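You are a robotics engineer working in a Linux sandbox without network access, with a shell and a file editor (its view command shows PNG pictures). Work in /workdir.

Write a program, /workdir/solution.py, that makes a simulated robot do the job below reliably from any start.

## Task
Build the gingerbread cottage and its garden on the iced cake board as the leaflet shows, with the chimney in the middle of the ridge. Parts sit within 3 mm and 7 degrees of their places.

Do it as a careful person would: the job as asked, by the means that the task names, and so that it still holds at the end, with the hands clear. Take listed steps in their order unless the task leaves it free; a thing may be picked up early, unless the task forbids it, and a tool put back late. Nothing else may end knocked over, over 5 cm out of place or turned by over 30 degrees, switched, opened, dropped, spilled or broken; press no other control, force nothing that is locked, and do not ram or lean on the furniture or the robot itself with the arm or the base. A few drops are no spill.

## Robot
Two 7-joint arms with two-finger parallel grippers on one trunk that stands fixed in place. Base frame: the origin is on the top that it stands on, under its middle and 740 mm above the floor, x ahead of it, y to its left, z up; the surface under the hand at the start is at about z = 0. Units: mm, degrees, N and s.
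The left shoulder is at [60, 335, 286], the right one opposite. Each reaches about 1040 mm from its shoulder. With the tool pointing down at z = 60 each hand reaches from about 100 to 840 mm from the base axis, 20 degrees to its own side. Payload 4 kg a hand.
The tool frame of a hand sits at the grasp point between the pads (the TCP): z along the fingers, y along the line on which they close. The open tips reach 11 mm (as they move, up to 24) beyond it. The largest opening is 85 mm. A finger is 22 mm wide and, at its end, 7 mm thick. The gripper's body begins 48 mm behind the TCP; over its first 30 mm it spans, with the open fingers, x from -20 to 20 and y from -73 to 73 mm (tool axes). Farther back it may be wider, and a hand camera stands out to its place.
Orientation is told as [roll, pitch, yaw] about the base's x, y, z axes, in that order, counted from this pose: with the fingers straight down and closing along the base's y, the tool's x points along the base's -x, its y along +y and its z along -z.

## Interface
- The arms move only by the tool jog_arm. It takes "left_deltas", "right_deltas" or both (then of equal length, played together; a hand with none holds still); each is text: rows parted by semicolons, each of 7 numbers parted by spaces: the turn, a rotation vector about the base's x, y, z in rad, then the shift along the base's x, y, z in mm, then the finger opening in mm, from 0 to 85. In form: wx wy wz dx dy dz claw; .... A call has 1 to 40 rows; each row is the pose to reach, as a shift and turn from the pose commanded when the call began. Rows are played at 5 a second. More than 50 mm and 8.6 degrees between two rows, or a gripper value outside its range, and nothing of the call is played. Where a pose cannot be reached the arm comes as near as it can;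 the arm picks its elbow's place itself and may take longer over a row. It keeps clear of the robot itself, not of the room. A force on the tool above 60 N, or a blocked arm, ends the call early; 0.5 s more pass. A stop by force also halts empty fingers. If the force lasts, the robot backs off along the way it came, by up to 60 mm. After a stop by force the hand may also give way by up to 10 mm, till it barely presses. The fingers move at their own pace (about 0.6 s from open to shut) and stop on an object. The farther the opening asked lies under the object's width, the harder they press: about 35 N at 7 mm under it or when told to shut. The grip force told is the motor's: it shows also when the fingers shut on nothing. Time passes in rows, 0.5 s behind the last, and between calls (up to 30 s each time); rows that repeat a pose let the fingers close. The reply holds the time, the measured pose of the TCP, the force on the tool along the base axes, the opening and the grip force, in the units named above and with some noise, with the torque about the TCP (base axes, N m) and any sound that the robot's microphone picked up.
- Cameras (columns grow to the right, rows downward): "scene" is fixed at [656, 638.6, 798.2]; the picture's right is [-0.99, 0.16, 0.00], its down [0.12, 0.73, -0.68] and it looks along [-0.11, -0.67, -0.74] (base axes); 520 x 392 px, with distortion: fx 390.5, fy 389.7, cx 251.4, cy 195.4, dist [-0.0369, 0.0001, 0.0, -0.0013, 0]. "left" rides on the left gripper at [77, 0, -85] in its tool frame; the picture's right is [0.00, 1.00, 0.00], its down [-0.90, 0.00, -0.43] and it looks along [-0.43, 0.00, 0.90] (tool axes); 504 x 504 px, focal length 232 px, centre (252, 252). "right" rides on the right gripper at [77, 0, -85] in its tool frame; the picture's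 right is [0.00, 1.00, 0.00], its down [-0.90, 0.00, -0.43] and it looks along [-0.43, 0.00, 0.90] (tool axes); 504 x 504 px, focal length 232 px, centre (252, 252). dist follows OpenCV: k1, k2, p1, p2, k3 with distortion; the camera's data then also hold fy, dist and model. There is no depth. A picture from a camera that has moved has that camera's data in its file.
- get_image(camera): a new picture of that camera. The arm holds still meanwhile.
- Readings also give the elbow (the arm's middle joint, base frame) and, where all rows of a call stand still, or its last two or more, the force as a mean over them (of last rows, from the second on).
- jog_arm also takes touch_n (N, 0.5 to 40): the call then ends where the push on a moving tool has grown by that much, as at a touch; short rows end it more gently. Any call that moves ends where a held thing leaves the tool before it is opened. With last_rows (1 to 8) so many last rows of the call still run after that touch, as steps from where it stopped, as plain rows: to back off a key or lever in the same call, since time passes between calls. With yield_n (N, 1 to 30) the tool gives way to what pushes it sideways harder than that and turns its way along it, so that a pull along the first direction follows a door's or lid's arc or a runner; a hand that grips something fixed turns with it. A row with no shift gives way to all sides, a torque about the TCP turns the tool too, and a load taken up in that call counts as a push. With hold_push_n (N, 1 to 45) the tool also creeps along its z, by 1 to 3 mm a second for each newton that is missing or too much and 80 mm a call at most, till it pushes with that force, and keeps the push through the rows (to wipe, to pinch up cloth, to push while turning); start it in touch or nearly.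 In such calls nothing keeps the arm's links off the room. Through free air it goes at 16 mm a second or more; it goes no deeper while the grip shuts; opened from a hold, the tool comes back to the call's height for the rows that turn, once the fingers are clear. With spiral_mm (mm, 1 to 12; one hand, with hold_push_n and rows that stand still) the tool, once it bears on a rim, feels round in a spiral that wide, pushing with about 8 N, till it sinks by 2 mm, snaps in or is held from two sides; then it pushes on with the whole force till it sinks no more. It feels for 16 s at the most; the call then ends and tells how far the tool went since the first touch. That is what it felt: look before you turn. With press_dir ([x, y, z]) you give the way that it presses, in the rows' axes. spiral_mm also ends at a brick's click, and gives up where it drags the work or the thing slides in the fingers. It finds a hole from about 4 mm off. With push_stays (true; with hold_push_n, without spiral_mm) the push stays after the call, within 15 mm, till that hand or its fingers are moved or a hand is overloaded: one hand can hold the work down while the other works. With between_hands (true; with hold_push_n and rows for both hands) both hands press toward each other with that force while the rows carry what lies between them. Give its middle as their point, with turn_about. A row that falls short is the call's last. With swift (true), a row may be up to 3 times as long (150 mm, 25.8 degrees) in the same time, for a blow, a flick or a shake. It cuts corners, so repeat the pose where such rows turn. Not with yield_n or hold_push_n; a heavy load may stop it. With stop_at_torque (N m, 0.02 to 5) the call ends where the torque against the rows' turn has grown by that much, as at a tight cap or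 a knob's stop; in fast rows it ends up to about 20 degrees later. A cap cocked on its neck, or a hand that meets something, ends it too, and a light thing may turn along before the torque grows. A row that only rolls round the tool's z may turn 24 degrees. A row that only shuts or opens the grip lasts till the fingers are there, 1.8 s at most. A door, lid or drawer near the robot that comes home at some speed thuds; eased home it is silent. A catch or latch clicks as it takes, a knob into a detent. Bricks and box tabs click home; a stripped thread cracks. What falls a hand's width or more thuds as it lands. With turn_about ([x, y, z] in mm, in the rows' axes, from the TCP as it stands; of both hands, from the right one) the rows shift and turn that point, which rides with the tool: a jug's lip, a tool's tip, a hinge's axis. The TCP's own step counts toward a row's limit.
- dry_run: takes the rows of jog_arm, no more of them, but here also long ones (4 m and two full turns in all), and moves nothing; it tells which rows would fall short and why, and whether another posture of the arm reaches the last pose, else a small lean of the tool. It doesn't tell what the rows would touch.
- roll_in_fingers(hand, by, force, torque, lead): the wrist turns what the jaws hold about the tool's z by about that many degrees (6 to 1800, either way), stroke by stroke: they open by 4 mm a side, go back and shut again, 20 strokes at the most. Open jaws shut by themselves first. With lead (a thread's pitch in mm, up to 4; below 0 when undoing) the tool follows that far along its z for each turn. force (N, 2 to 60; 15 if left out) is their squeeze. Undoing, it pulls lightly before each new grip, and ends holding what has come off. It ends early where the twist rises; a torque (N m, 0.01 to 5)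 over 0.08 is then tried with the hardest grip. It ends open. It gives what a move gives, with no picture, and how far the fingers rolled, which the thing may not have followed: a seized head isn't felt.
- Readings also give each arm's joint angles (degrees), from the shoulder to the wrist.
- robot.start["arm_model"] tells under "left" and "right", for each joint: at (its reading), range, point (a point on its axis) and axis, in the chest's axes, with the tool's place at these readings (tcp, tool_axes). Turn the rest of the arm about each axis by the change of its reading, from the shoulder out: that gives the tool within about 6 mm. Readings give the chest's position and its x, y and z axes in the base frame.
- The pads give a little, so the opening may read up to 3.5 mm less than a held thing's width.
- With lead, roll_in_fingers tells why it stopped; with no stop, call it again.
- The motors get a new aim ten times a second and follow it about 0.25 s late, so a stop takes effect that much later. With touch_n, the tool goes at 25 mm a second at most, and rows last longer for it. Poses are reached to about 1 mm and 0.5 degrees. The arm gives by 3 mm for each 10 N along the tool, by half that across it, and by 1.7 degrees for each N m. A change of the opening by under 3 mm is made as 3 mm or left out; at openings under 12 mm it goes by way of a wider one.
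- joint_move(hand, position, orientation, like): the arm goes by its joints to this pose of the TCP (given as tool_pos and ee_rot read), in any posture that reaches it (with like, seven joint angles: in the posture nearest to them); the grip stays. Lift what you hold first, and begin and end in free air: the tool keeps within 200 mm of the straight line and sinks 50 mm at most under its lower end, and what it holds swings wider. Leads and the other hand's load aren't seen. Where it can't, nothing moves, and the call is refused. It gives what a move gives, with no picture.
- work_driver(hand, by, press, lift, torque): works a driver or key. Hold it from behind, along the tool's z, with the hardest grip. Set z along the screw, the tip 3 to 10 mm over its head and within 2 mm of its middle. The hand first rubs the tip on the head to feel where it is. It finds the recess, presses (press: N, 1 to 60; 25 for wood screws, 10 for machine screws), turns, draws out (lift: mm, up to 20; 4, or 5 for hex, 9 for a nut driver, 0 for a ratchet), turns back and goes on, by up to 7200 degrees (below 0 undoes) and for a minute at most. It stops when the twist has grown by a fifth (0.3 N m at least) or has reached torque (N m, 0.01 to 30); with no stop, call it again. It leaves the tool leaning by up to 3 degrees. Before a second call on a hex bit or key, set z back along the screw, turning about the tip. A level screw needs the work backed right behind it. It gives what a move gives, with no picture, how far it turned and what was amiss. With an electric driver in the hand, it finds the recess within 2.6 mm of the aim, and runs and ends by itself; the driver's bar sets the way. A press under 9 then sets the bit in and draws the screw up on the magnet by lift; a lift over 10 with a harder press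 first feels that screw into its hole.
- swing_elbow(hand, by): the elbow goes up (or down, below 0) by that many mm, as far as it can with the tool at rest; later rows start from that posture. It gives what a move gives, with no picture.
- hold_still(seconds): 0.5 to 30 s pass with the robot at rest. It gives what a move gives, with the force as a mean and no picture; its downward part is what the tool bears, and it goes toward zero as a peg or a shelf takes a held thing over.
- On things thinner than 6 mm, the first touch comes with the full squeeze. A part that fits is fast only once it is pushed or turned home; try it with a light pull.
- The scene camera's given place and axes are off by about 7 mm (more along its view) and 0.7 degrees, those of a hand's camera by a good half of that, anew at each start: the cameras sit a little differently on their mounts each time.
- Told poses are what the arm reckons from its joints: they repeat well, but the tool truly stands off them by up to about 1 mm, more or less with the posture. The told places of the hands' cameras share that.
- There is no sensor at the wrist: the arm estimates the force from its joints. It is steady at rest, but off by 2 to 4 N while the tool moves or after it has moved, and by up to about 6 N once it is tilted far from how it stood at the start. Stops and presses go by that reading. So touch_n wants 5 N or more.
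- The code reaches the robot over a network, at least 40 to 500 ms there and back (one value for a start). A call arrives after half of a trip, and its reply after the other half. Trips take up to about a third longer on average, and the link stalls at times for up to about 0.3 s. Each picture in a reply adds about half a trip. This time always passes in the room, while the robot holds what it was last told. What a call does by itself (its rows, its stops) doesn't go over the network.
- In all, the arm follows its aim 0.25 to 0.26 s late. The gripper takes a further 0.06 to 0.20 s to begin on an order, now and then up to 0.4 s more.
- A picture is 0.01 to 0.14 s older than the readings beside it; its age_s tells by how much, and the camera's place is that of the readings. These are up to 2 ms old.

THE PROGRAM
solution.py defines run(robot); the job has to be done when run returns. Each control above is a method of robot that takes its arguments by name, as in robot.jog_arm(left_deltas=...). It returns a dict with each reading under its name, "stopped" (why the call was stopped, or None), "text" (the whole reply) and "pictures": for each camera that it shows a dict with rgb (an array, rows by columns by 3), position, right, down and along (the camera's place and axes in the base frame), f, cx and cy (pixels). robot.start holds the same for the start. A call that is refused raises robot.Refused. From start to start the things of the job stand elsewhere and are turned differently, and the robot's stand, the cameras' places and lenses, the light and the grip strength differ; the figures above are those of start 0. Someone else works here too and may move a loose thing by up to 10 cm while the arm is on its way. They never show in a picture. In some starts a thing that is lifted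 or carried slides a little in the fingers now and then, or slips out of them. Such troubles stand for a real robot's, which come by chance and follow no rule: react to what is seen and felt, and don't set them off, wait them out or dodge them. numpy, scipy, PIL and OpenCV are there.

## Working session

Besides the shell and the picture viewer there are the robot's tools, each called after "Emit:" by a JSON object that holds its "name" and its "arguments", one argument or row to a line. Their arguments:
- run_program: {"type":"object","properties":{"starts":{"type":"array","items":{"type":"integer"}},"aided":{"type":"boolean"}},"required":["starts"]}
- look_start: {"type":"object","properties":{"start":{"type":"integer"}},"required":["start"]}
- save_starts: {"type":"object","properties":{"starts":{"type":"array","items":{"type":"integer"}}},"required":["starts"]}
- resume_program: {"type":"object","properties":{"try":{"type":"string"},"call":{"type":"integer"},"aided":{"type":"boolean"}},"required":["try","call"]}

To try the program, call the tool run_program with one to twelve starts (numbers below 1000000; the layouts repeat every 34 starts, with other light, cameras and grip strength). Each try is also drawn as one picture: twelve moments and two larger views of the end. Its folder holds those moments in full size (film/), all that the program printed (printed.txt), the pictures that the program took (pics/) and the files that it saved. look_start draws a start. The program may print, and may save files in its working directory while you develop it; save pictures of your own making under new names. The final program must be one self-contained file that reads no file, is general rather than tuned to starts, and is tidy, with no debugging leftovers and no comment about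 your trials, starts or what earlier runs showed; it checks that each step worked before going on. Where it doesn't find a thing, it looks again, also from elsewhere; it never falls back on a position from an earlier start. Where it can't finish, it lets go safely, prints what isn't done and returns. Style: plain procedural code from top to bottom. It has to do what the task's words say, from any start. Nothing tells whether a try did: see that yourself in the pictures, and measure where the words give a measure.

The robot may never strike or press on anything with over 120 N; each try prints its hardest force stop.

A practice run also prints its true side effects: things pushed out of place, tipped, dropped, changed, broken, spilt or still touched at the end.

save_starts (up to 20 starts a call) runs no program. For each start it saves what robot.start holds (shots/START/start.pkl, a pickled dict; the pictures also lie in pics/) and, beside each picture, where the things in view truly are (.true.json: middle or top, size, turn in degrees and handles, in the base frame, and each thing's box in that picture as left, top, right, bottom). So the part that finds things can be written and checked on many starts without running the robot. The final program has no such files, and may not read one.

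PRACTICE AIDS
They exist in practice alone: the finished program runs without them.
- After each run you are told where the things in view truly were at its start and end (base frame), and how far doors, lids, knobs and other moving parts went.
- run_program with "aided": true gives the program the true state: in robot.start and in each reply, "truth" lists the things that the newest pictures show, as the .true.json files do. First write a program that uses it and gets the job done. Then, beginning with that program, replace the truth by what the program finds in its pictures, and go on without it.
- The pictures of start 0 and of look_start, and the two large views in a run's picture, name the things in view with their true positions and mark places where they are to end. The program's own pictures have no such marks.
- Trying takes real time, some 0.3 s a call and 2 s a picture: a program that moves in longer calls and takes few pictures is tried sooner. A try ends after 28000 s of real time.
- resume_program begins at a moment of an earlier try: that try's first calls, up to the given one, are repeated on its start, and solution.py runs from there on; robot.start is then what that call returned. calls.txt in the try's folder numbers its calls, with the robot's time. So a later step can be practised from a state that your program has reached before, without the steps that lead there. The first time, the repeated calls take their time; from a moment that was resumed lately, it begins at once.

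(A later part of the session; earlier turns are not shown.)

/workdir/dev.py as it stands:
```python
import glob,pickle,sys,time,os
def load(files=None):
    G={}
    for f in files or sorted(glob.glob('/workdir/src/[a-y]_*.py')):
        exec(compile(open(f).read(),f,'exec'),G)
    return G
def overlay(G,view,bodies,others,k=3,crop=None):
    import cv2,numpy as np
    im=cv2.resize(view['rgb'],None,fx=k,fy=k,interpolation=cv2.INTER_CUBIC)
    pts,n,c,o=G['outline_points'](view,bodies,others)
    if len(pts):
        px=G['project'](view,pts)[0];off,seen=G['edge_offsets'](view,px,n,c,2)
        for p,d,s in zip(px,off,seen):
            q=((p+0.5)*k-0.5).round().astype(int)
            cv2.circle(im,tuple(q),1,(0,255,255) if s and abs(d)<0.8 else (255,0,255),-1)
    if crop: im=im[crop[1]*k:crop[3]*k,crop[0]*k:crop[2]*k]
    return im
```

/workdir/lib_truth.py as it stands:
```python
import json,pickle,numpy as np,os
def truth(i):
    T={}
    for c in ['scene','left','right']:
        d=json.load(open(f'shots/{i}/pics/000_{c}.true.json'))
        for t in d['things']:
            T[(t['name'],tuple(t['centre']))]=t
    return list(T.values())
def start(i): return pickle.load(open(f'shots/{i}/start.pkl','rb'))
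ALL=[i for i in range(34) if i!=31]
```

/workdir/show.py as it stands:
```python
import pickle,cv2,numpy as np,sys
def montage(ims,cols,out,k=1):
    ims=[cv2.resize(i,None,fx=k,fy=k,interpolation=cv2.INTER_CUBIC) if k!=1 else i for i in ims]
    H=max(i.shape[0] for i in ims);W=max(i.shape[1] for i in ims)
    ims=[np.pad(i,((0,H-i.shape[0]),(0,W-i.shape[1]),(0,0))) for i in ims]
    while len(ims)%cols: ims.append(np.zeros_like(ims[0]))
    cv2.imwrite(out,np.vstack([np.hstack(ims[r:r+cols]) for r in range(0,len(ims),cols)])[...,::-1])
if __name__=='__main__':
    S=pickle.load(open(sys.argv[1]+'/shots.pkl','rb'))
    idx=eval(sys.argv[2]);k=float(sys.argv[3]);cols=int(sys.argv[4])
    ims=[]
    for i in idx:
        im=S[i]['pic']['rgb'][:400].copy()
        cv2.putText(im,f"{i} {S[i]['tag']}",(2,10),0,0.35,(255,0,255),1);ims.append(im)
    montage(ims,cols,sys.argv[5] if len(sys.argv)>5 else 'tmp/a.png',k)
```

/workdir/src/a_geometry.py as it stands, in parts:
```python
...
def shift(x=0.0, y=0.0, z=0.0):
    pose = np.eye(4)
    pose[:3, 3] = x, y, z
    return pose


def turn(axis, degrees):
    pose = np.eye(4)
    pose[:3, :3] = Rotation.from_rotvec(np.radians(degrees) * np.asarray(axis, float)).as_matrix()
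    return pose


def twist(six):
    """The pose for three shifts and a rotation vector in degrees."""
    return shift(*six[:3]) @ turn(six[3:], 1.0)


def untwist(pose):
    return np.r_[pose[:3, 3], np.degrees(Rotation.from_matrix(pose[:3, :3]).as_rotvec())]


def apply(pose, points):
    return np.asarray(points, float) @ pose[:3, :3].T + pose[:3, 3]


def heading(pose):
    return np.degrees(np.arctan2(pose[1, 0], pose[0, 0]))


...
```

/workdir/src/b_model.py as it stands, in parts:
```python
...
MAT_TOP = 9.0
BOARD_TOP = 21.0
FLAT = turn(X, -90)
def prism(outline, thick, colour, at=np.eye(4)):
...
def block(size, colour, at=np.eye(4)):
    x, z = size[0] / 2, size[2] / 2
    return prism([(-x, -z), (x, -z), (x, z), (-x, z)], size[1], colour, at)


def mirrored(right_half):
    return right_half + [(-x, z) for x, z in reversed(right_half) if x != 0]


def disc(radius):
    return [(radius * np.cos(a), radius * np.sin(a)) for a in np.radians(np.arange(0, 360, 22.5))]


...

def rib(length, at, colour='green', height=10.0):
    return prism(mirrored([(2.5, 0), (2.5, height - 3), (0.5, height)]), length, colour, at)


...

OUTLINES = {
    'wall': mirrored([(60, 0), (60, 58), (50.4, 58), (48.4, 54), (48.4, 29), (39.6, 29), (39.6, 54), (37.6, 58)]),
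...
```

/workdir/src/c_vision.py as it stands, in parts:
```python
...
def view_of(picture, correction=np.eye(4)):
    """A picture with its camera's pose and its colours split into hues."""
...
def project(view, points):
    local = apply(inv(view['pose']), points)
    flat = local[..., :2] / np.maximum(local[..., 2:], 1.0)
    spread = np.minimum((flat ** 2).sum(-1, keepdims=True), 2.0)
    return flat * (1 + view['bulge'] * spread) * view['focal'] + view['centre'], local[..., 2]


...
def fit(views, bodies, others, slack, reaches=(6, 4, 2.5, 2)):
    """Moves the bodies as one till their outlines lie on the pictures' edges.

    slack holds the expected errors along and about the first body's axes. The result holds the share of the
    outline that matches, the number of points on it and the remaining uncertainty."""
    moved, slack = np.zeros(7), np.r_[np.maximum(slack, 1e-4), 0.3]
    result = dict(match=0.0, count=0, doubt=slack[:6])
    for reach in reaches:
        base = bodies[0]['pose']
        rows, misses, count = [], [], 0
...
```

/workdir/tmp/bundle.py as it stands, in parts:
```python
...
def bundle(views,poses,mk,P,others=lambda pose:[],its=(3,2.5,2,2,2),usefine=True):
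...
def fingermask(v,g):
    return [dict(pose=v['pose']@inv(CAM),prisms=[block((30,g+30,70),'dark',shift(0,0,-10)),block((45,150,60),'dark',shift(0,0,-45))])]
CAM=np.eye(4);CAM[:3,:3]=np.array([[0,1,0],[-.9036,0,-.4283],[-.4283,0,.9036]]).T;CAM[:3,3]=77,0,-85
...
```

View /workdir/tmp/a.png

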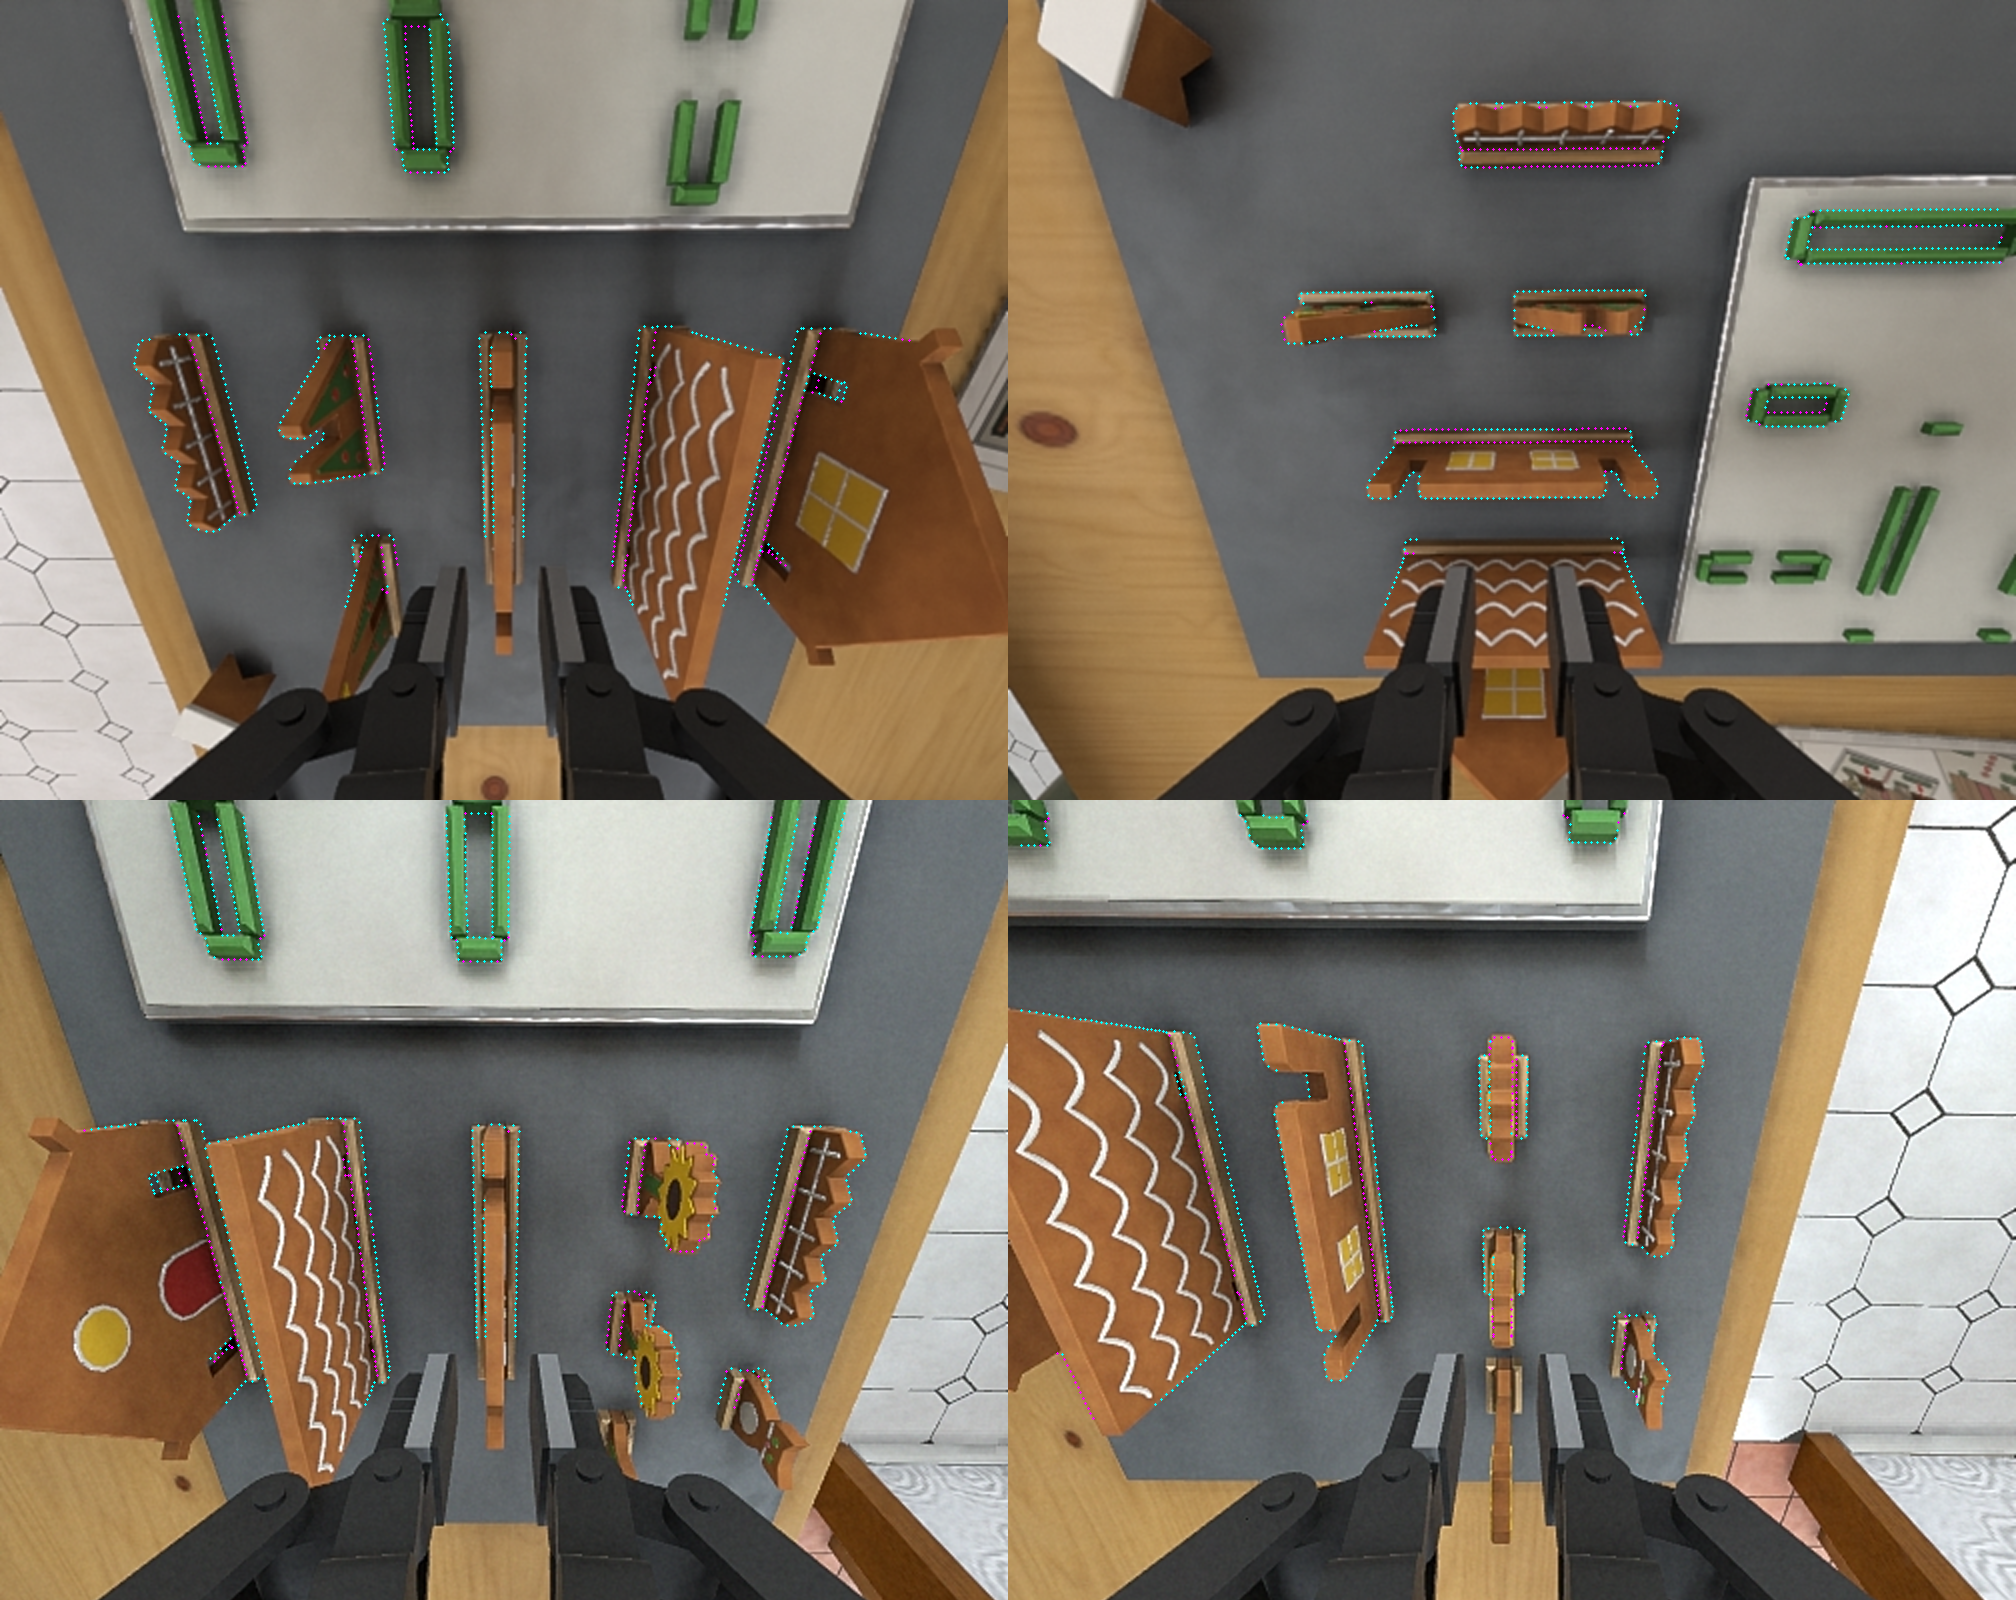

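```bash
cd /workdir && python3 - <<'E'
import re
s=open('src/b_model.py').read()
a=s.index('def rib(');b=s.index('OUTLINES =')
s=s[:a]+'''def ribs(at, spans, colour, height):
    """Ribs along both faces of a part, over the given spans."""
    return [block((b - a, 5, height), colour, at @ shift((a + b) / 2, side * 6.7, height / 2))
            for a, b in spans for side in (-1, 1)]


def socket(at, foot, spans):
    """The piped ribs round a part's foot."""
    ends = [block((5, 14, 6), 'green', at @ shift(side * (foot / 2 + 3.25), 0, 3)) for side in (-1, 1)]
    return ribs(at, spans, 'green', 6) + ends


'''+s[b:]
s=s.replace('BOARD_TOP = 21.0','BOARD_TOP = 23.0')
open('src/b_model.py','w').write(s)
E
cat > tmp/he.py <<'E'
import sys;sys.path.insert(0,'.');sys.path.insert(0,'tmp')
from bundle import *
def board():
    pr=[block((300,240,14),'icing',shift(z=-7))]+[prism(disc(7.8),0.1,'red',shift(0,-35-22*i,0)@FLAT) for i in range(4)]
    for x,y,L in[(-85,-98,80),(85,-98,80),(-112,0,30),(112,-30,30),(-112,80,30),(-48,-50,33)]:pr+=socket(shift(x,y),L,[(-L/2,L/2)])
    pr+=socket(shift(108,60),58,[(-29,-8),(8,29)])
    for x in(-40,40):pr+=socket(shift(x,45)@turn(Z,90),120,[(-32,32)])
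    return pr
def tool(st,h):
    T=shift(*st[h+'_tool_pos']);T[:3,:3]=Rotation.from_euler('xyz',st[h+'_ee_rot'],degrees=True).as_matrix()@np.diag([-1,1,-1]);return T
for run,B0 in(('runs/009_start2',None),('runs/009_start10',None)):
  S=pickle.load(open(run+'/shots.pkl','rb'))
  for h in('left','right'):
    D=[]
    for s in S:
        if s['tag']!='board' or s['cam']!=h:continue
        t=[t for t in s['r']['truth'] if 'board' in t['name']][0]
        B=shift(*t['centre'][:2],23)@turn(Z,t['yaw'])
        v=view_of(s['pic']);v['hand']=fingermask(v,20)
        b=dict(pose=B,prisms=board())
        r=fit([v],[b],[],[9,9,5,1,1,2],(10,8,6,4,2.5,2));r=fit([v],[b],[],[9,9,5,1,1,2],(2,2))
        D.append((v['told'],inv(v['told'])@b['pose'],B,tool(s['st'],h),r))
    D=[d for d in D if np.allclose(d[2],D[-1][2])];B=D[-1][2]
    def res(x,use):
        C=twist(x[:6]);Bp=B@shift(x[6],x[7])@turn(Z,x[8]);out=[]
        for i in use:
            c,m,_,T,r=D[i];M=c@C@m;p=apply(inv(Bp),T[:3,3])*[1,1,0]
            out.append(untwist(inv(Bp@shift(*p))@M@shift(*p)))
        return np.array(out)
    for use in (range(len(D)),[0,1,2] ,[3,4,5]):
        sol=least_squares(lambda x:np.r_[(res(x,use)*[1,1,1,2,2,2]).ravel(),x[:6]*[.1,.1,.1,.5,.5,.5]],np.zeros(9));print(run,h,list(use),sol.x)
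        if len(use)>3:
            for d,e in zip(D,res(sol.x,use)):print(e,d[3][:3,3].round(),round(heading(d[3])),d[4]['match'].round(2),d[4]['count'])
    print('cam in tool',untwist(inv(CAM)@inv(D[0][3])@D[0][0]),untwist(inv(CAM)@inv(D[-1][3])@D[-1][0]))
E
python3 tmp/he.py
```

```text
runs/009_start2 left [0, 1, 2, 3, 4, 5, 6, 7, 8, 9, 10, 11, 12, 13] [ 1.61 -2.77  1.23 -0.18 -0.43  0.2   0.73  0.18 -0.36]
[-0.01 -0.52  0.08  0.36  0.41 -0.03] [507. -62. 200.] -120 0.92 715
[ 0.1  -0.48  0.82  0.25 -0.07 -0.05] [507. -64. 200.] -30 0.99 759
[-0.04 -0.14  0.54  0.06  0.13 -0.03] [507. -63. 200.] 60 0.98 714
[ 0.14  0.32 -0.26 -0.01  0.04  0.01] [507. -63. 109.] 60 0.8 889
[-0.18 -0.16  0.02  0.02 -0.07  0.01] [506. -63. 111.] -30 0.88 929
[-0.18  0.03  0.07  0.08  0.24  0.04] [507. -63. 109.] -120 0.8 876
[-0.15  0.31  0.19 -0.09 -0.05  0.01] [567.  -2.  71.] -90 0.8 823
[-0.01 -0.03 -0.17  0.03 -0.14  0.08] [457.  -3.  69.] -90 0.77 756
[ 0.23  0.41 -0.77 -0.04  0.07  0.  ] [ 458. -103.   71.] -90 0.73 491
[ 0.26  0.27 -0.49  0.03 -0.02  0.01] [ 568. -103.   70.] -90 0.71 588
[ 0.03  0.11 -0.14 -0.06  0.07 -0.04] [ 566. -123.   69.] 90 0.85 695
[-0.01  0.06 -0.37 -0.08  0.25  0.02] [ 457. -123.   70.] 90 0.85 762
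[-0.32 -0.13  0.03 -0.12 -0.01  0.  ] [457. -22.  69.] 90 0.85 418
[ 0.12 -0.04  0.46 -0.16 -0.02 -0.01] [567. -24.  71.] 90 0.78 643
runs/009_start2 left [0, 1, 2] [ 1.35 -3.19  1.61 -0.21 -0.27 -0.24  0.7  -0.19  0.07]
runs/009_start2 left [3, 4, 5] [ 1.07 -2.77  1.23 -0.22 -0.21 -0.18  0.64  0.31  0.1 ]
cam in tool [ 0.35  0.07  1.14 -0.16  0.04 -0.02] [-0.4  -1.    0.59 -0.11 -0.06 -0.04]
runs/009_start2 right [0, 1, 2, 3, 4, 5, 6, 7, 8, 9, 10, 11, 12, 13] [ 2.13  0.86  3.6  -0.27  0.38 -0.23 -0.19  0.84 -0.37]
[ 0.08  0.27  0.08  0.43 -0.13 -0.05] [507. -63. 199.] 120 0.91 686
[0.3  0.05 0.36 0.12 0.27 0.05] [507. -63. 201.] 30 0.98 760
[ 0.12 -0.14  0.39  0.24  0.02 -0.05] [507. -63. 200.] -60 0.97 753
[-0.26  0.02 -0.62  0.2   0.13 -0.07] [507. -63. 110.] -60 0.86 871
[ 0.07  0.25  0.28 -0.04  0.13  0.01] [507. -63. 110.] 30 0.88 893
[ 0.04 -0.33 -0.8   0.09 -0.19  0.01] [506. -63. 110.] 120 0.89 839
[ 0.12  0.06 -0.35 -0.04  0.01 -0.01] [ 567. -123.   70.] 90 0.86 698
[-0.06 -0.08  0.29 -0.05  0.24  0.01] [ 457. -123.   69.] 90 0.88 786
[-0.22  0.18  0.19  0.26 -0.06 -0.01] [458. -34. 166.] 90 0.9 662
[-0.12 -0.18  0.05  0.37 -0.06  0.03] [468. -33. 166.] 90 0.93 646
[-0.16 -0.28  0.26  0.34  0.09  0.06] [479. -34. 166.] 74 0.89 710
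[ 0.2  -0.02  0.29  0.12  0.2   0.06] [478. -32. 167.] 26 0.89 806
[ 0.01 -0.02  0.    0.26  0.21 -0.05] [ 457. -102.   70.] -90 0.78 542
[-0.09  0.23 -0.39  0.25  0.13  0.  ] [ 567. -104.   69.] -90 0.78 615
runs/009_start2 right [0, 1, 2] [ 2.71  0.85  3.88 -0.27  0.26 -0.03 -0.08  0.9  -0.62]
runs/009_start2 right [3, 4, 5] [ 2.68  0.8   3.23 -0.34  0.18 -0.09 -0.21  0.83 -0.59]
cam in tool [ 0.93 -0.16 -0.18 -0.1  -0.02  0.02] [-0.35  0.44  0.36 -0.14  0.02  0.04]
runs/009_start10 left [0, 1, 2, 3, 4, 5, 6, 7] [-1.37  1.52  2.74 -0.11 -0.   -0.02  0.49 -0.09 -0.5 ]
[ 0.04  0.13 -0.39  0.18 -0.05 -0.03] [567.  97.  70.] -90 0.81 672
[-0.11  0.    0.2   0.27 -0.3   0.04] [457.  97.  70.] -90 0.72 960
[ 0.03 -0.12 -0.24  0.15  0.06  0.01] [457.  -3.  70.] -90 0.61 742
[ 0.01 -0.01 -0.14 -0.33  0.14 -0.01] [566.  -3.  70.] -90 0.77 634
[-0.05 -0.02  0.01  0.02 -0.12 -0.01] [568. -22.  69.] 90 0.85 571
[ 0.25 -0.07  0.05  0.16  0.11 -0.01] [456. -24.  71.] 90 0.81 828
[ 0.01  0.    0.15  0.13 -0.13 -0.02] [457.  77.  70.] 90 0.67 626
[-0.2   0.08  0.38 -0.04 -0.02  0.02] [568.  77.  70.] 90 0.89 481
runs/009_start10 left [0, 1, 2] [ 0.12 -0.62  1.41 -0.01 -0.15 -0.16 -2.28  1.01 -0.43]
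runs/009_start10 left [3, 4, 5] [-1.6   1.37  2.7  -0.16  0.08  0.17  0.71 -0.24 -0.65]
cam in tool [-0.12  0.26  1.23 -0.08  0.07  0.1 ] [ 0.29 -1.09  0.67 -0.18 -0.12 -0.01]
runs/009_start10 right [0, 1, 2, 3, 4, 5, 6, 7, 8, 9, 10, 11, 12, 13] [ 2.25  0.46 -0.42  0.27  0.08 -0.24 -0.22 -0.48 -0.44]
[-0.18  0.21  0.27  0.62 -0.16 -0.05] [476.  31. 200.] 120 0.92 653
[0.29 0.09 0.56 0.22 0.16 0.04] [478.  31. 200.] 30 0.97 745
[ 0.08  0.12  0.45  0.4   0.12 -0.03] [477.  31. 200.] -60 0.98 722
[ 0.21  0.03 -0.55  0.08  0.23 -0.08] [478.  32. 110.] -60 0.82 870
[-0.03  0.18  0.1  -0.09  0.06  0.03] [477.  31. 110.] 30 0.89 891
[-0.15 -0.08 -0.04  0.23 -0.09 -0.  ] [476.  31. 110.] 120 0.88 816
[ 0.03 -0.15 -0.09  0.05  0.12  0.  ] [538. -29.  70.] 90 0.83 667
[ 0.25 -0.19 -0.12  0.06  0.43 -0.  ] [426. -29.  70.] 90 0.82 768
[ 0.06 -0.08 -0.04  0.05  0.03  0.05] [427.  71.  70.] 90 0.82 463
[-0.13 -0.18  0.02 -0.01  0.12 -0.  ] [537.  71.  70.] 90 0.77 646
[-0.25  0.14 -0.31  0.12  0.13  0.01] [537.  91.  70.] -90 0.8 814
[-0.02 -0.    0.04  0.17 -0.13  0.04] [428.  91.  70.] -90 0.78 785
[-0.23  0.08 -0.2   0.04  0.34 -0.01] [426. -10.  69.] -90 0.78 502
[ 0.06 -0.19 -0.12  0.04  0.01 -0.02] [537.  -8.  69.] -90 0.78 604
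runs/009_start10 right [0, 1, 2] [ 2.48  0.13 -0.06  0.24  0.04 -0.11 -0.2  -0.37 -0.58]
runs/009_start10 right [3, 4, 5] [ 2.55 -0.09 -0.66  0.14 -0.   -0.15 -0.19 -0.5  -0.57]
cam in tool [ 0.33  0.82  0.94 -0.15 -0.09  0.02] [-0.52 -0.5  -0.13 -0.07  0.    0.09]
```

```bash
cd /workdir && grep -n STOP runs/009_start*/printed.txt; python3 - <<'E'
import pickle,numpy as np
from lib_truth import *
S=pickle.load(open('/workdir/runs/009_start2/shots.pkl','rb'))
for i,s in enumerate(S):
    h=s['cam'];st=s['st']
    if h=='right':print(i,st[h+'_tool_pos'],st[h+'_ee_rot'],st[h+'_joint angles'],st[h+'_elbow'],st['stopped'])
print(S[30]['st']['text'][:600])
for i in ALL[:12]:
    s=start(i);print(i,s['chest position'],s['left_elbow'],s['right_elbow'],np.round(s['arm_model']['left']['point'][1]))
E
sed -n 85,110p runs/009_start2/calls.txt | cut -c1-200
```

```text
22 [507.0, -63.2, 198.9] [0.1, 0.0, -60.2] [173.8, -52.3, 106.8, 81.9, 50.0, 81.9, 52.8] [389.1, -352.2, 548.0] None
23 [506.7, -62.8, 200.9] [0.1, 0.1, -149.8] [175.4, -48.4, 113.6, 81.8, 44.6, 78.3, -33.0] [371.1, -341.1, 570.0] None
24 [507.2, -63.4, 199.7] [-0.1, 0.3, 120.1] [175.4, -48.6, 113.4, 81.9, 45.0, 78.4, -123.4] [372.1, -341.0, 568.0] None
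25 [507.1, -62.9, 110.1] [0.2, -0.1, 119.7] [175.6, -56.5, 115.5, 88.4, 53.1, 70.0, -129.7] [408.0, -342.1, 522.9] None
26 [507.1, -62.7, 109.6] [-0.3, -0.2, -149.9] [172.4, -67.1, 99.0, 88.5, 66.3, 82.3, -47.2] [443.0, -369.2, 454.9] None
27 [506.3, -63.2, 110.5] [0.0, 0.2, -59.8] [172.0, -75.4, 87.3, 88.9, 75.3, 92.7, 38.6] [462.9, -375.1, 397.8] None
28 [567.2, -123.0, 70.1] [-0.1, -0.3, -90.2] [166.1, -77.9, 92.5, 84.1, 77.7, 89.1, 20.0] [461.1, -417.0, 380.0] None
29 [457.0, -123.2, 69.4] [0.0, 0.0, -90.2] [163.0, -74.7, 91.4, 106.2, 75.6, 84.5, 1.4] [450.2, -437.0, 403.1] None
30 [458.3, -33.9, 166.1] [0.3, 0.1, -89.8] [175.4, -61.6, 94.2, 90.6, 61.9, 85.9, 6.2] [426.9, -347.1, 492.1] None
31 [467.7, -33.3, 165.5] [0.3, 0.3, -90.3] [175.5, -62.9, 93.4, 88.9, 63.0, 87.2, 6.7] [431.0, -347.2, 483.0] None
32 [478.6, -33.5, 166.4] [0.4, 0.8, -106.5] [175.4, -61.2, 96.3, 87.6, 61.4, 84.9, -6.8] [425.1, -347.1, 493.9] None
33 [478.1, -31.5, 167.3] [-0.4, 1.7, -154.0] [175.2, -64.3, 91.4, 88.3, 65.5, 88.3, -57.1] [435.9, -350.0, 474.2] None
34 [456.6, -102.1, 70.0] [0.2, -0.3, 90.2] [170.7, -54.6, 117.6, 104.1, 56.7, 59.3, -166.2] [398.0, -370.1, 533.9] None
35 [567.0, -103.5, 69.4] [-0.1, 0.1, 90.3] [172.4, -62.3, 118.3, 82.5, 56.7, 69.2, -151.3] [429.0, -363.9, 486.1] None
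36 [384.5, -309.4, 170.5] [0.0, -0.2, -89.8] [132.5, -70.6, 67.3, 121.5, 61.4, 98.1, 10.2] [334.0, -615.1, 431.0] None
37 [513.9, -307.2, 130.2] [-0.1, 0.2, -89.4] [139.2, -75.4, 80.1, 101.4, 73.4, 96.3, 27.7] [374.1, -587.0, 398.1] None
38 [579.3, -336.7, 135.1] [-0.2, 0.3, -89.4] [141.1, -76.5, 81.6, 87.2, 76.4, 98.7, 40.2] [384.0, -578.0, 390.0] None
39 [644.1, -311.4, 109.9] [0.1, -0.4, -89.4] [149.8, -78.8, 85.8, 73.4, 80.7, 97.3, 46.4] [421.1, -527.0, 373.9] None
40 [513.5, -308.0, 159.7] [0.1, 0.0, -179.6] [137.9, -64.4, 87.5, 99.4, 64.3, 88.3, -57.1] [346.8, -573.9, 474.1] None
41 [624.8, -331.1, 140.8] [0.1, -0.1, -179.5] [145.8, -70.1, 93.2, 76.1, 70.0, 91.9, -41.2] [392.0, -541.0, 435.0] None
42 [578.6, -337.1, 134.7] [-0.1, 0.3, 90.7] [141.5, -59.7, 105.1, 87.8, 58.7, 78.3, -131.2] [350.0, -544.2, 503.1] None
43 [448.8, -308.6, 160.0] [0.0, -0.1, 90.7] [131.9, -49.2, 96.5, 111.6, 52.5, 71.2, -144.0] [278.9, -556.0, 564.8] None
t: 108.9
left_tool_pos: [399.5, 430.2, 300.3]
left_ee_rot: [0.0, -0.1, 90.1]
left_force: [-1.3, -0.1, 1.8]
left_wrist_torque: [0.18, -0.29, 0.0]
left_finger_gap: 19.9
left_grasp_force: 0.1
left_joint angles: [-1.5, 7.1, 17.1, 100.4, -2.1, 72.7, 109.1]
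left_elbow: [114.1, 337.0, 703.2]
right_tool_pos: [458.3, -33.9, 166.1]
right_ee_rot: [0.3, 0.1, -89.8]
right_force: [-0.1, -0.4, 0.2]
right_wrist_torque: [-0.12, 0.02, -0.05]
right_finger_gap: 19.9
right_grasp_force: 0.0
right_joint angles: [175.4, -61.6, 94.2, 90.6, 61.9, 85.9, 6.2]
right_elbow: [426.9, -347.1, 492.1]
right hand out of reach, a
0 [0.1, -0.0, 285.8] [203.0, 343.1, 682.0] [169.2, -395.0, 687.0] [ 60. 335.   0.]
1 [-0.1, 0.1, 285.8] [303.9, 219.1, 610.0] [191.9, -204.1, 665.1] [ 62. 335.   0.]
2 [-0.0, -0.2, 285.8] [297.0, 295.1, 632.0] [202.2, -574.8, 597.0] [ 61. 335.   0.]
3 [0.1, -0.2, 285.7] [227.0, 297.9, 670.9] [175.1, -494.2, 656.0] [ 61. 335.   0.]
4 [-0.1, -0.1, 285.8] [194.8, 364.9, 683.0] [222.1, -310.9, 674.0] [ 59. 335.   0.]
5 [0.0, 0.0, 285.8] [196.0, 320.0, 684.1] [248.8, -518.0, 612.2] [ 61. 335.   0.]
6 [0.0, -0.1, 285.9] [160.8, 333.0, 694.0] [207.2, -339.1, 680.0] [ 60. 335.   0.]
7 [-0.1, 0.0, 285.9] [135.0, 305.1, 699.1] [255.0, -447.2, 639.9] [ 62. 335.   0.]
8 [-0.2, 0.0, 285.7] [188.1, 353.1, 686.0] [223.9, -449.0, 655.2] [ 59. 335.   0.]
9 [0.0, 0.0, 285.7] [293.9, 240.1, 624.0] [196.1, -542.1, 622.9] [ 62. 335.   0.]
10 [0.1, -0.1, 285.8] [217.0, 334.0, 676.1] [260.9, -494.0, 616.9] [ 60. 335.   0.]
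11 [0.1, 0.0, 285.8] [230.0, 333.1, 671.1] [131.9, -372.1, 698.0] [ 60. 335.   0.]
85 132.2 s jog_arm
86 132.2 s get_image
87 133.7 s jog_arm
88 133.7 s get_image
89 135.4 s jog_arm
90 135.5 s get_image
91 139.1 s jog_arm
92 139.2 s get_image
93 141.0 s jog_arm
94 141.2 s get_image
95 144.6 s jog_arm
96 144.7 s get_image
97 146.5 s jog_arm
98 146.6 s get_image
99 151.2 s jog_arm
100 153.6 s jog_arm
101 153.7 s get_image
102 157.5 s jog_arm
103 157.6 s get_image
104 161.6 s jog_arm
105 161.7 s get_image
106 165.6 s jog_arm
107 165.7 s get_image
108 169.1 s jog_arm
109 169.2 s get_image
110 173.8 s jog_arm
```

```bash
cd /workdir && python3 - <<'E'
from lib_truth import *
from show import montage
import cv2
ims=[]
for i in (7,8,9,13,15,16,17,20,24,28,30,29):
    im=start(i)['pictures']['scene']['rgb'].copy();cv2.putText(im,str(i),(5,20),0,.7,(255,0,255),2);ims.append(im)
montage(ims,4,'tmp/a.png',0.95)
for i in ALL:
    T=truth(i)
    o=[(t['name'],t['centre'],t['size']) for t in T if 'ginger' not in t['name'] and 'cake' not in t['name']]
    if o:print(i,o)
E
```

```text
(no output)
```

View /workdir/tmp/a.png

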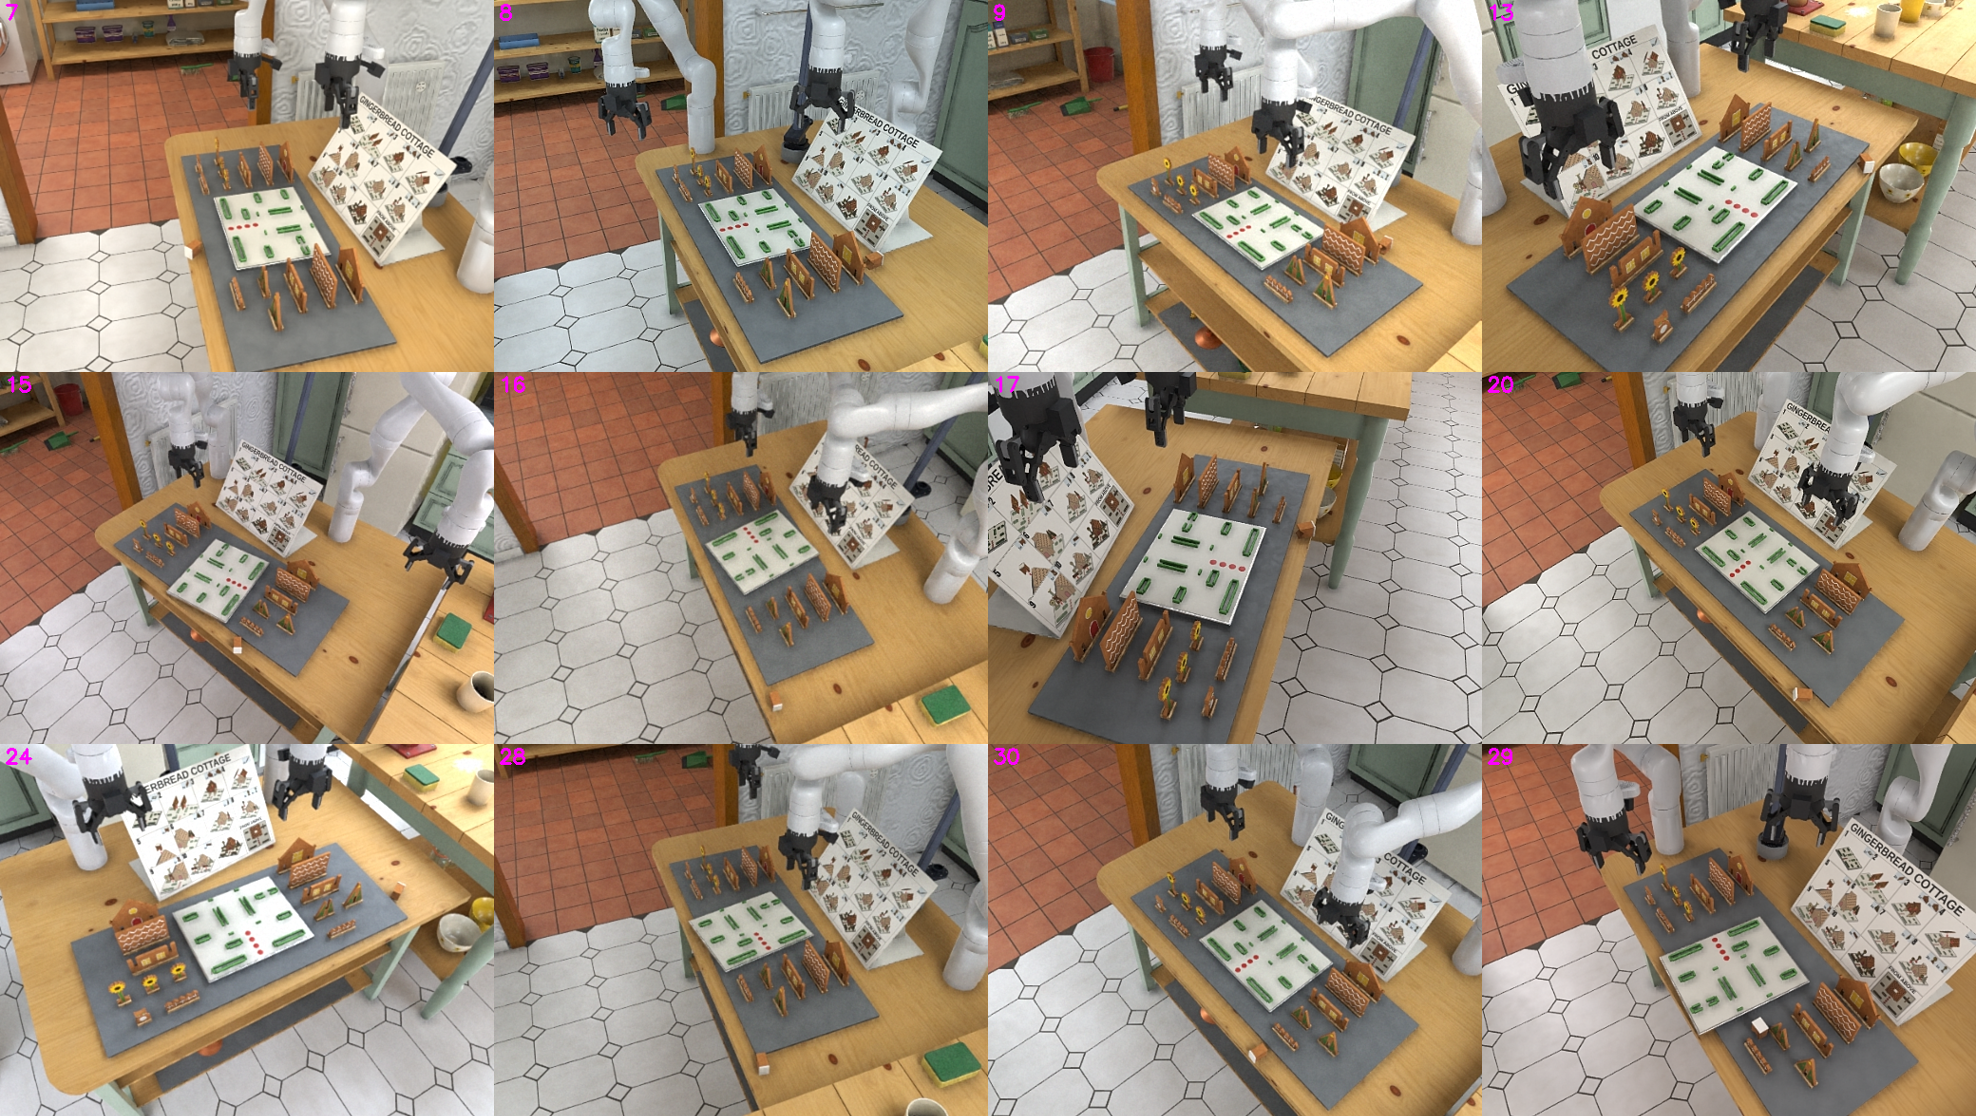

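```bash
cd /workdir && python3 - <<'E'
from lib_truth import *
for i in ALL:
    s=start(i);T=truth(i)
    g=lambda n:[t for t in T if n in t['name']]
    c=g('chim');b=g('cake')[0]
    a=np.array(g('door')[0]['centre'][:2]);w=np.array(g('window')[0]['centre'][:2]);v=w-a
    print(i,np.round(s['left_joint angles']).astype(int).tolist(),np.round(s['right_joint angles']).astype(int).tolist(),'rack',((a+w)/2).round().astype(int).tolist(),round(np.degrees(np.arctan2(v[1],v[0]))-90),'B',[int(x) for x in b['centre'][:2]],int(b['yaw']),'C',c and ([int(x) for x in c[0]['centre']],int(c[0]['yaw'])))
E
```

```text
0 [-2, 20, -41, 84, 14, 80, 140] [-27, 18, -64, 86, 17, 86, 142] rack [376, 39] 1 B [546, 35] -93 C ([674, 322, 29], -75)
1 [26, 40, -17, 54, 11, 88, 141] [47, 25, 75, 92, -24, 82, -149] rack [375, -63] 1 B [494, -87] 2 C ([502, 75, 29], -156)
2 [10, 35, -31, 67, 18, 82, 141] [118, -43, 79, 104, 42, 87, 134] rack [382, -64] 1 B [507, -63] 91 C ([660, 314, 29], 145)
3 [13, 24, -27, 85, 11, 74, 139] [122, -29, 76, 97, 28, 90, 132] rack [328, -31] -1 B [454, -34] 89 C ([564, 339, 29], 51)
4 [-12, 20, -28, 93, 10, 70, 162] [9, 23, -31, 85, 12, 75, 139] rack [384, 137] 0 B [509, 137] 90 C ([646, 542, 29], 63)
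5 [7, 19, -30, 83, 10, 80, 143] [-42, 40, -86, 94, 40, 84, 134] rack [375, -5] 0 B [549, -3] -170 C ([662, 393, 29], 83)
6 [2, 14, -27, 91, 7, 77, 150] [-1, 21, -37, 93, 13, 70, 141] rack [380, 49] -1 B [505, 47] 89 C ([666, 367, 29], 113)
7 [22, 11, -19, 86, 4, 83, 138] [-29, 33, -64, 92, 31, 75, 140] rack [371, 35] 0 B [496, 35] 90 C ([704, 84, 16], 40)
8 [-7, 18, -43, 88, 13, 79, 143] [-34, 29, -51, 91, 24, 71, 159] rack [370, 112] -46 B [456, 21] 44 C ([498, 338, 16], 139)
9 [22, 37, -17, 59, 10, 86, 143] [120, -38, 83, 99, 37, 87, 139] rack [369, -56] 0 B [494, -56] 90 C ([297, 221, 16], 10)
10 [1, 22, -40, 85, 14, 78, 138] [-37, 39, -80, 90, 38, 84, 134] rack [382, 38] 0 B [507, 37] 90 C ([676, 91, 29], -122)
11 [1, 24, -38, 92, 16, 69, 137] [-25, 12, -52, 90, 10, 83, 152] rack [392, 0] -1 B [518, -2] 89 C ([688, 206, 29], -116)
12 [1, 25, -42, 86, 17, 76, 136] [-45, 33, -84, 87, 33, 90, 142] rack [377, 17] 1 B [502, 19] 91 C ([653, 154, 29], 130)
13 [-2, 21, -38, 91, 13, 73, 142] [-44, 31, -69, 90, 29, 80, 152] rack [330, -11] 2 B [455, -8] 92 C ([653, 322, 16], 139)
14 [-7, 22, -45, 95, 17, 69, 139] [-33, 33, -72, 87, 31, 83, 140] rack [392, 34] 1 B [516, 36] 91 C ([677, 436, 29], -171)
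15 [-49, 22, 0, 80, 0, 78, -132] [8, 24, -31, 88, 13, 72, 139] rack [380, 102] 2 B [548, 124] -171 C ([708, 342, 16], -139)
16 [-1, 18, -35, 87, 10, 79, 145] [-15, 22, -37, 90, 14, 72, 156] rack [381, -14] 0 B [508, -24] 10 C ([686, 454, 16], -98)
17 [-26, 24, -66, 96, 23, 75, 135] [21, 10, -19, 87, 4, 83, 139] rack [372, 109] 1 B [497, 111] 91 C ([704, 289, 16], -148)
18 [-3, 22, -40, 94, 14, 70, 140] [-38, 35, -80, 86, 35, 87, 138] rack [394, -42] 1 B [548, -28] -2 C ([680, 337, 29], -122)
19 [19, 35, -21, 50, 12, 96, 144] [122, -32, 75, 101, 30, 88, 130] rack [375, -55] 0 B [500, -55] 90 C ([671, 297, 29], -122)
20 [-8, 21, -43, 95, 15, 70, 141] [-25, 32, -59, 89, 28, 75, 142] rack [375, 45] 0 B [500, 45] 90 C ([707, 402, 16], 134)
21 [25, 13, -18, 86, 4, 82, 137] [30, 29, 63, 80, -25, 86, -148] rack [376, -80] -1 B [501, -82] 89 C ([670, 321, 29], -29)
22 [-1, 19, -36, 90, 11, 75, 144] [-16, 15, -49, 85, 12, 85, 147] rack [382, -5] -1 B [526, -16] -165 C ([619, 387, 29], -45)
23 [-1, 20, -33, 97, 11, 67, 145] [-20, 20, -58, 91, 17, 79, 140] rack [379, 23] -1 B [504, 21] 89 C ([651, 422, 29], -2)
24 [4, 20, -30, 92, 11, 70, 143] [121, -33, 75, 104, 31, 86, 129] rack [384, -49] -1 B [509, -52] 89 C ([614, 396, 16], 118)
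25 [23, 37, -16, 55, 10, 90, 144] [31, 29, 62, 84, -26, 82, -149] rack [368, -67] 0 B [492, -67] 90 C ([649, -4, 29], -51)
26 [8, 20, -29, 79, 10, 84, 143] [-17, 16, -50, 89, 12, 81, 146] rack [385, 30] -1 B [510, 27] 89 C ([684, 157, 29], -55)
27 [13, 26, -29, 84, 13, 73, 137] [-37, 20, -75, 89, 19, 85, 142] rack [381, 16] 0 B [506, 16] 90 C ([668, 57, 29], -8)
28 [19, 26, -22, 81, 10, 74, 138] [-47, 33, -86, 87, 33, 90, 142] rack [378, -54] 0 B [538, -44] -171 C ([680, 394, 16], 80)
29 [25, 12, -18, 84, 4, 84, 137] [-38, 38, -82, 89, 38, 86, 135] rack [356, 108] -44 B [495, -16] -49 C ([641, 80, 29], 46)
30 [8, 24, -31, 90, 13, 69, 138] [-40, 35, -82, 87, 35, 87, 138] rack [368, -57] 0 B [493, -57] 90 C ([708, 155, 15], 1)
32 [13, 36, -29, 64, 17, 84, 141] [119, -32, 73, 104, 31, 87, 129] rack [386, -75] 1 B [510, -72] 91 C ([609, 311, 29], 142)
33 [8, 23, -32, 86, 12, 75, 139] [-35, 34, -77, 84, 33, 87, 139] rack [327, 32] -1 B [452, 31] 89 C ([626, 206, 29], 154)
```

```bash
cd /workdir && cat > tmp/fit4.py <<'E'
import sys;sys.path.insert(0,'.');sys.path.insert(0,'tmp')
from bundle import *
P=dict(a=16,t=24,n=14,d=13,h=37,ca=16,ct=24)
def mk(P):
    return [prism(mirrored([(0,P['d']),(P['n'],0),(P['a'],0),(P['a'],P['h'])]),P['t'],'brown'),block((2*P['ca'],P['ct'],40-P['h']),'snow',shift(z=(40+P['h'])/2)),block((900,900,9),'mat',shift(z=-4.6))]
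S=pickle.load(open('runs/009_start2/shots.pkl','rb'))
C=twist([1.61,-2.77,1.23,-0.18,-0.43,0.2])
views=[];poses=[];R=shift(660,314,9)@turn(Z,145)
for i in(17,18,19,20,44,45,46,47,48):
    s=S[i]
    v=view_of(s['pic'],C);v['hand']=fingermask(v,50)
    b=dict(pose=R,prisms=mk(P))
    r=fit([v],[b],[],[2,2,.5,.2,.2,1],(4,2.5,2));print(i,round(r['match'],2),r['count'],untwist(inv(R)@b['pose']))
    if r['match']>0.3 and r['count']>20:views.append(v);poses.append(b['pose'])
bundle(views,poses,mk,P,its=(3,2,2))
ims=[]
for v,p in zip(views,poses):
    c=project(v,apply(p,[[0,0,20]]))[0][0].astype(int).clip(60,440)
    ims.append(overlay(G,v,[dict(pose=p,prisms=mk(P))],[],4,(c[0]-55,c[1]-55,c[0]+55,c[1]+55)))
montage(ims,4,'tmp/a.png')
E
python3 tmp/fit4.py; cat tmp/faces.py | head -30
```

```text
17 0.0 0 [0. 0. 0. 0. 0. 0.]
18 0.61 92 [-0.79 -0.51 -0.04 -0.03 -0.02 -0.15]
19 0.62 104 [-0.14 -0.46 -0.12 -0.01  0.01 -0.08]
20 0.56 134 [-1.17 -0.34 -0.16  0.    0.04 -0.02]
44 0.68 79 [ 0.48 -0.73 -0.01 -0.03  0.02 -0.18]
45 0.61 77 [-0.62 -0.51 -0.03 -0.02 -0.01 -0.13]
46 0.71 78 [ 0.21 -1.39 -0.08  0.03 -0.    0.03]
47 0.72 79 [-0.05 -0.83 -0.04  0.04  0.02 -0.11]
48 0.63 62 [-0.37 -1.18 -0.06  0.01 -0.01  0.  ]
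657 mad 0.161 in 0.889
643 mad 0.137 in 0.9
630 mad 0.137 in 0.929
{'a': 15.07, 't': 22.07, 'n': 12.9, 'd': 12.0, 'h': 34.7, 'ca': 15.21, 'ct': 22.25}
import sys;sys.path.insert(0,'.')
import pickle,cv2,numpy as np
from scipy.spatial.transform import Rotation as Rot
from show import montage
R0=np.diag([-1.,1.,-1.])
def rect(s,k=5,half=75,top=10,bot=140):
    v=s['cam'];h='left' if v=='right' else 'right';st=s['st']
    p=np.array(st[h+'_tool_pos']);Q=Rot.from_euler('xyz',st[h+'_ee_rot'],degrees=True).as_matrix()@R0
    c=s['pic'];sg=np.sign((c['position']-p)@Q[:,1])
    xx,zz=np.meshgrid(np.arange(-half,half,1/k),np.arange(-top,bot,1/k))
    P=p+xx[...,None]*Q[:,0]+zz[...,None]*Q[:,2]+sg*3.5*Q[:,1]-c['position']
    z=P@c['along'];x=P@c['right']/z*c['f']+c['cx'];y=P@c['down']/z*c['f']+c['cy']
    im=cv2.remap(c['rgb'],x.astype('f4'),y.astype('f4'),cv2.INTER_CUBIC)
    return im
def grid(im,k=5):
    im=im.copy()
    for a in range(5,150,10):
        for b in range(0,150,10):
            cv2.circle(im,(a*k,b*k),1,(0,255,255),-1)
    return im
if __name__=='__main__':
    A=pickle.load(open('tmp/faces.pkl','rb'));B=pickle.load(open('runs/006_start7/shots.pkl','rb'))
    g=lambda S,n:[s for s in S if s['tag']==n+' face'][0]
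    montage([grid(rect(g(A,'wallL'))),grid(rect(g(A,'door'))),grid(rect(g(A,'roofL'))),grid(rect(g(A,'roofR')))],2,'tmp/a.png')
    montage([grid(rect(g(S,n)))[:560,150:600] for S,n in [(B,'lower'),(B,'upper'),(A,'tall'),(A,'shortA'),(A,'cat'),(A,'fenceR')]],3,'tmp/b.png')
```

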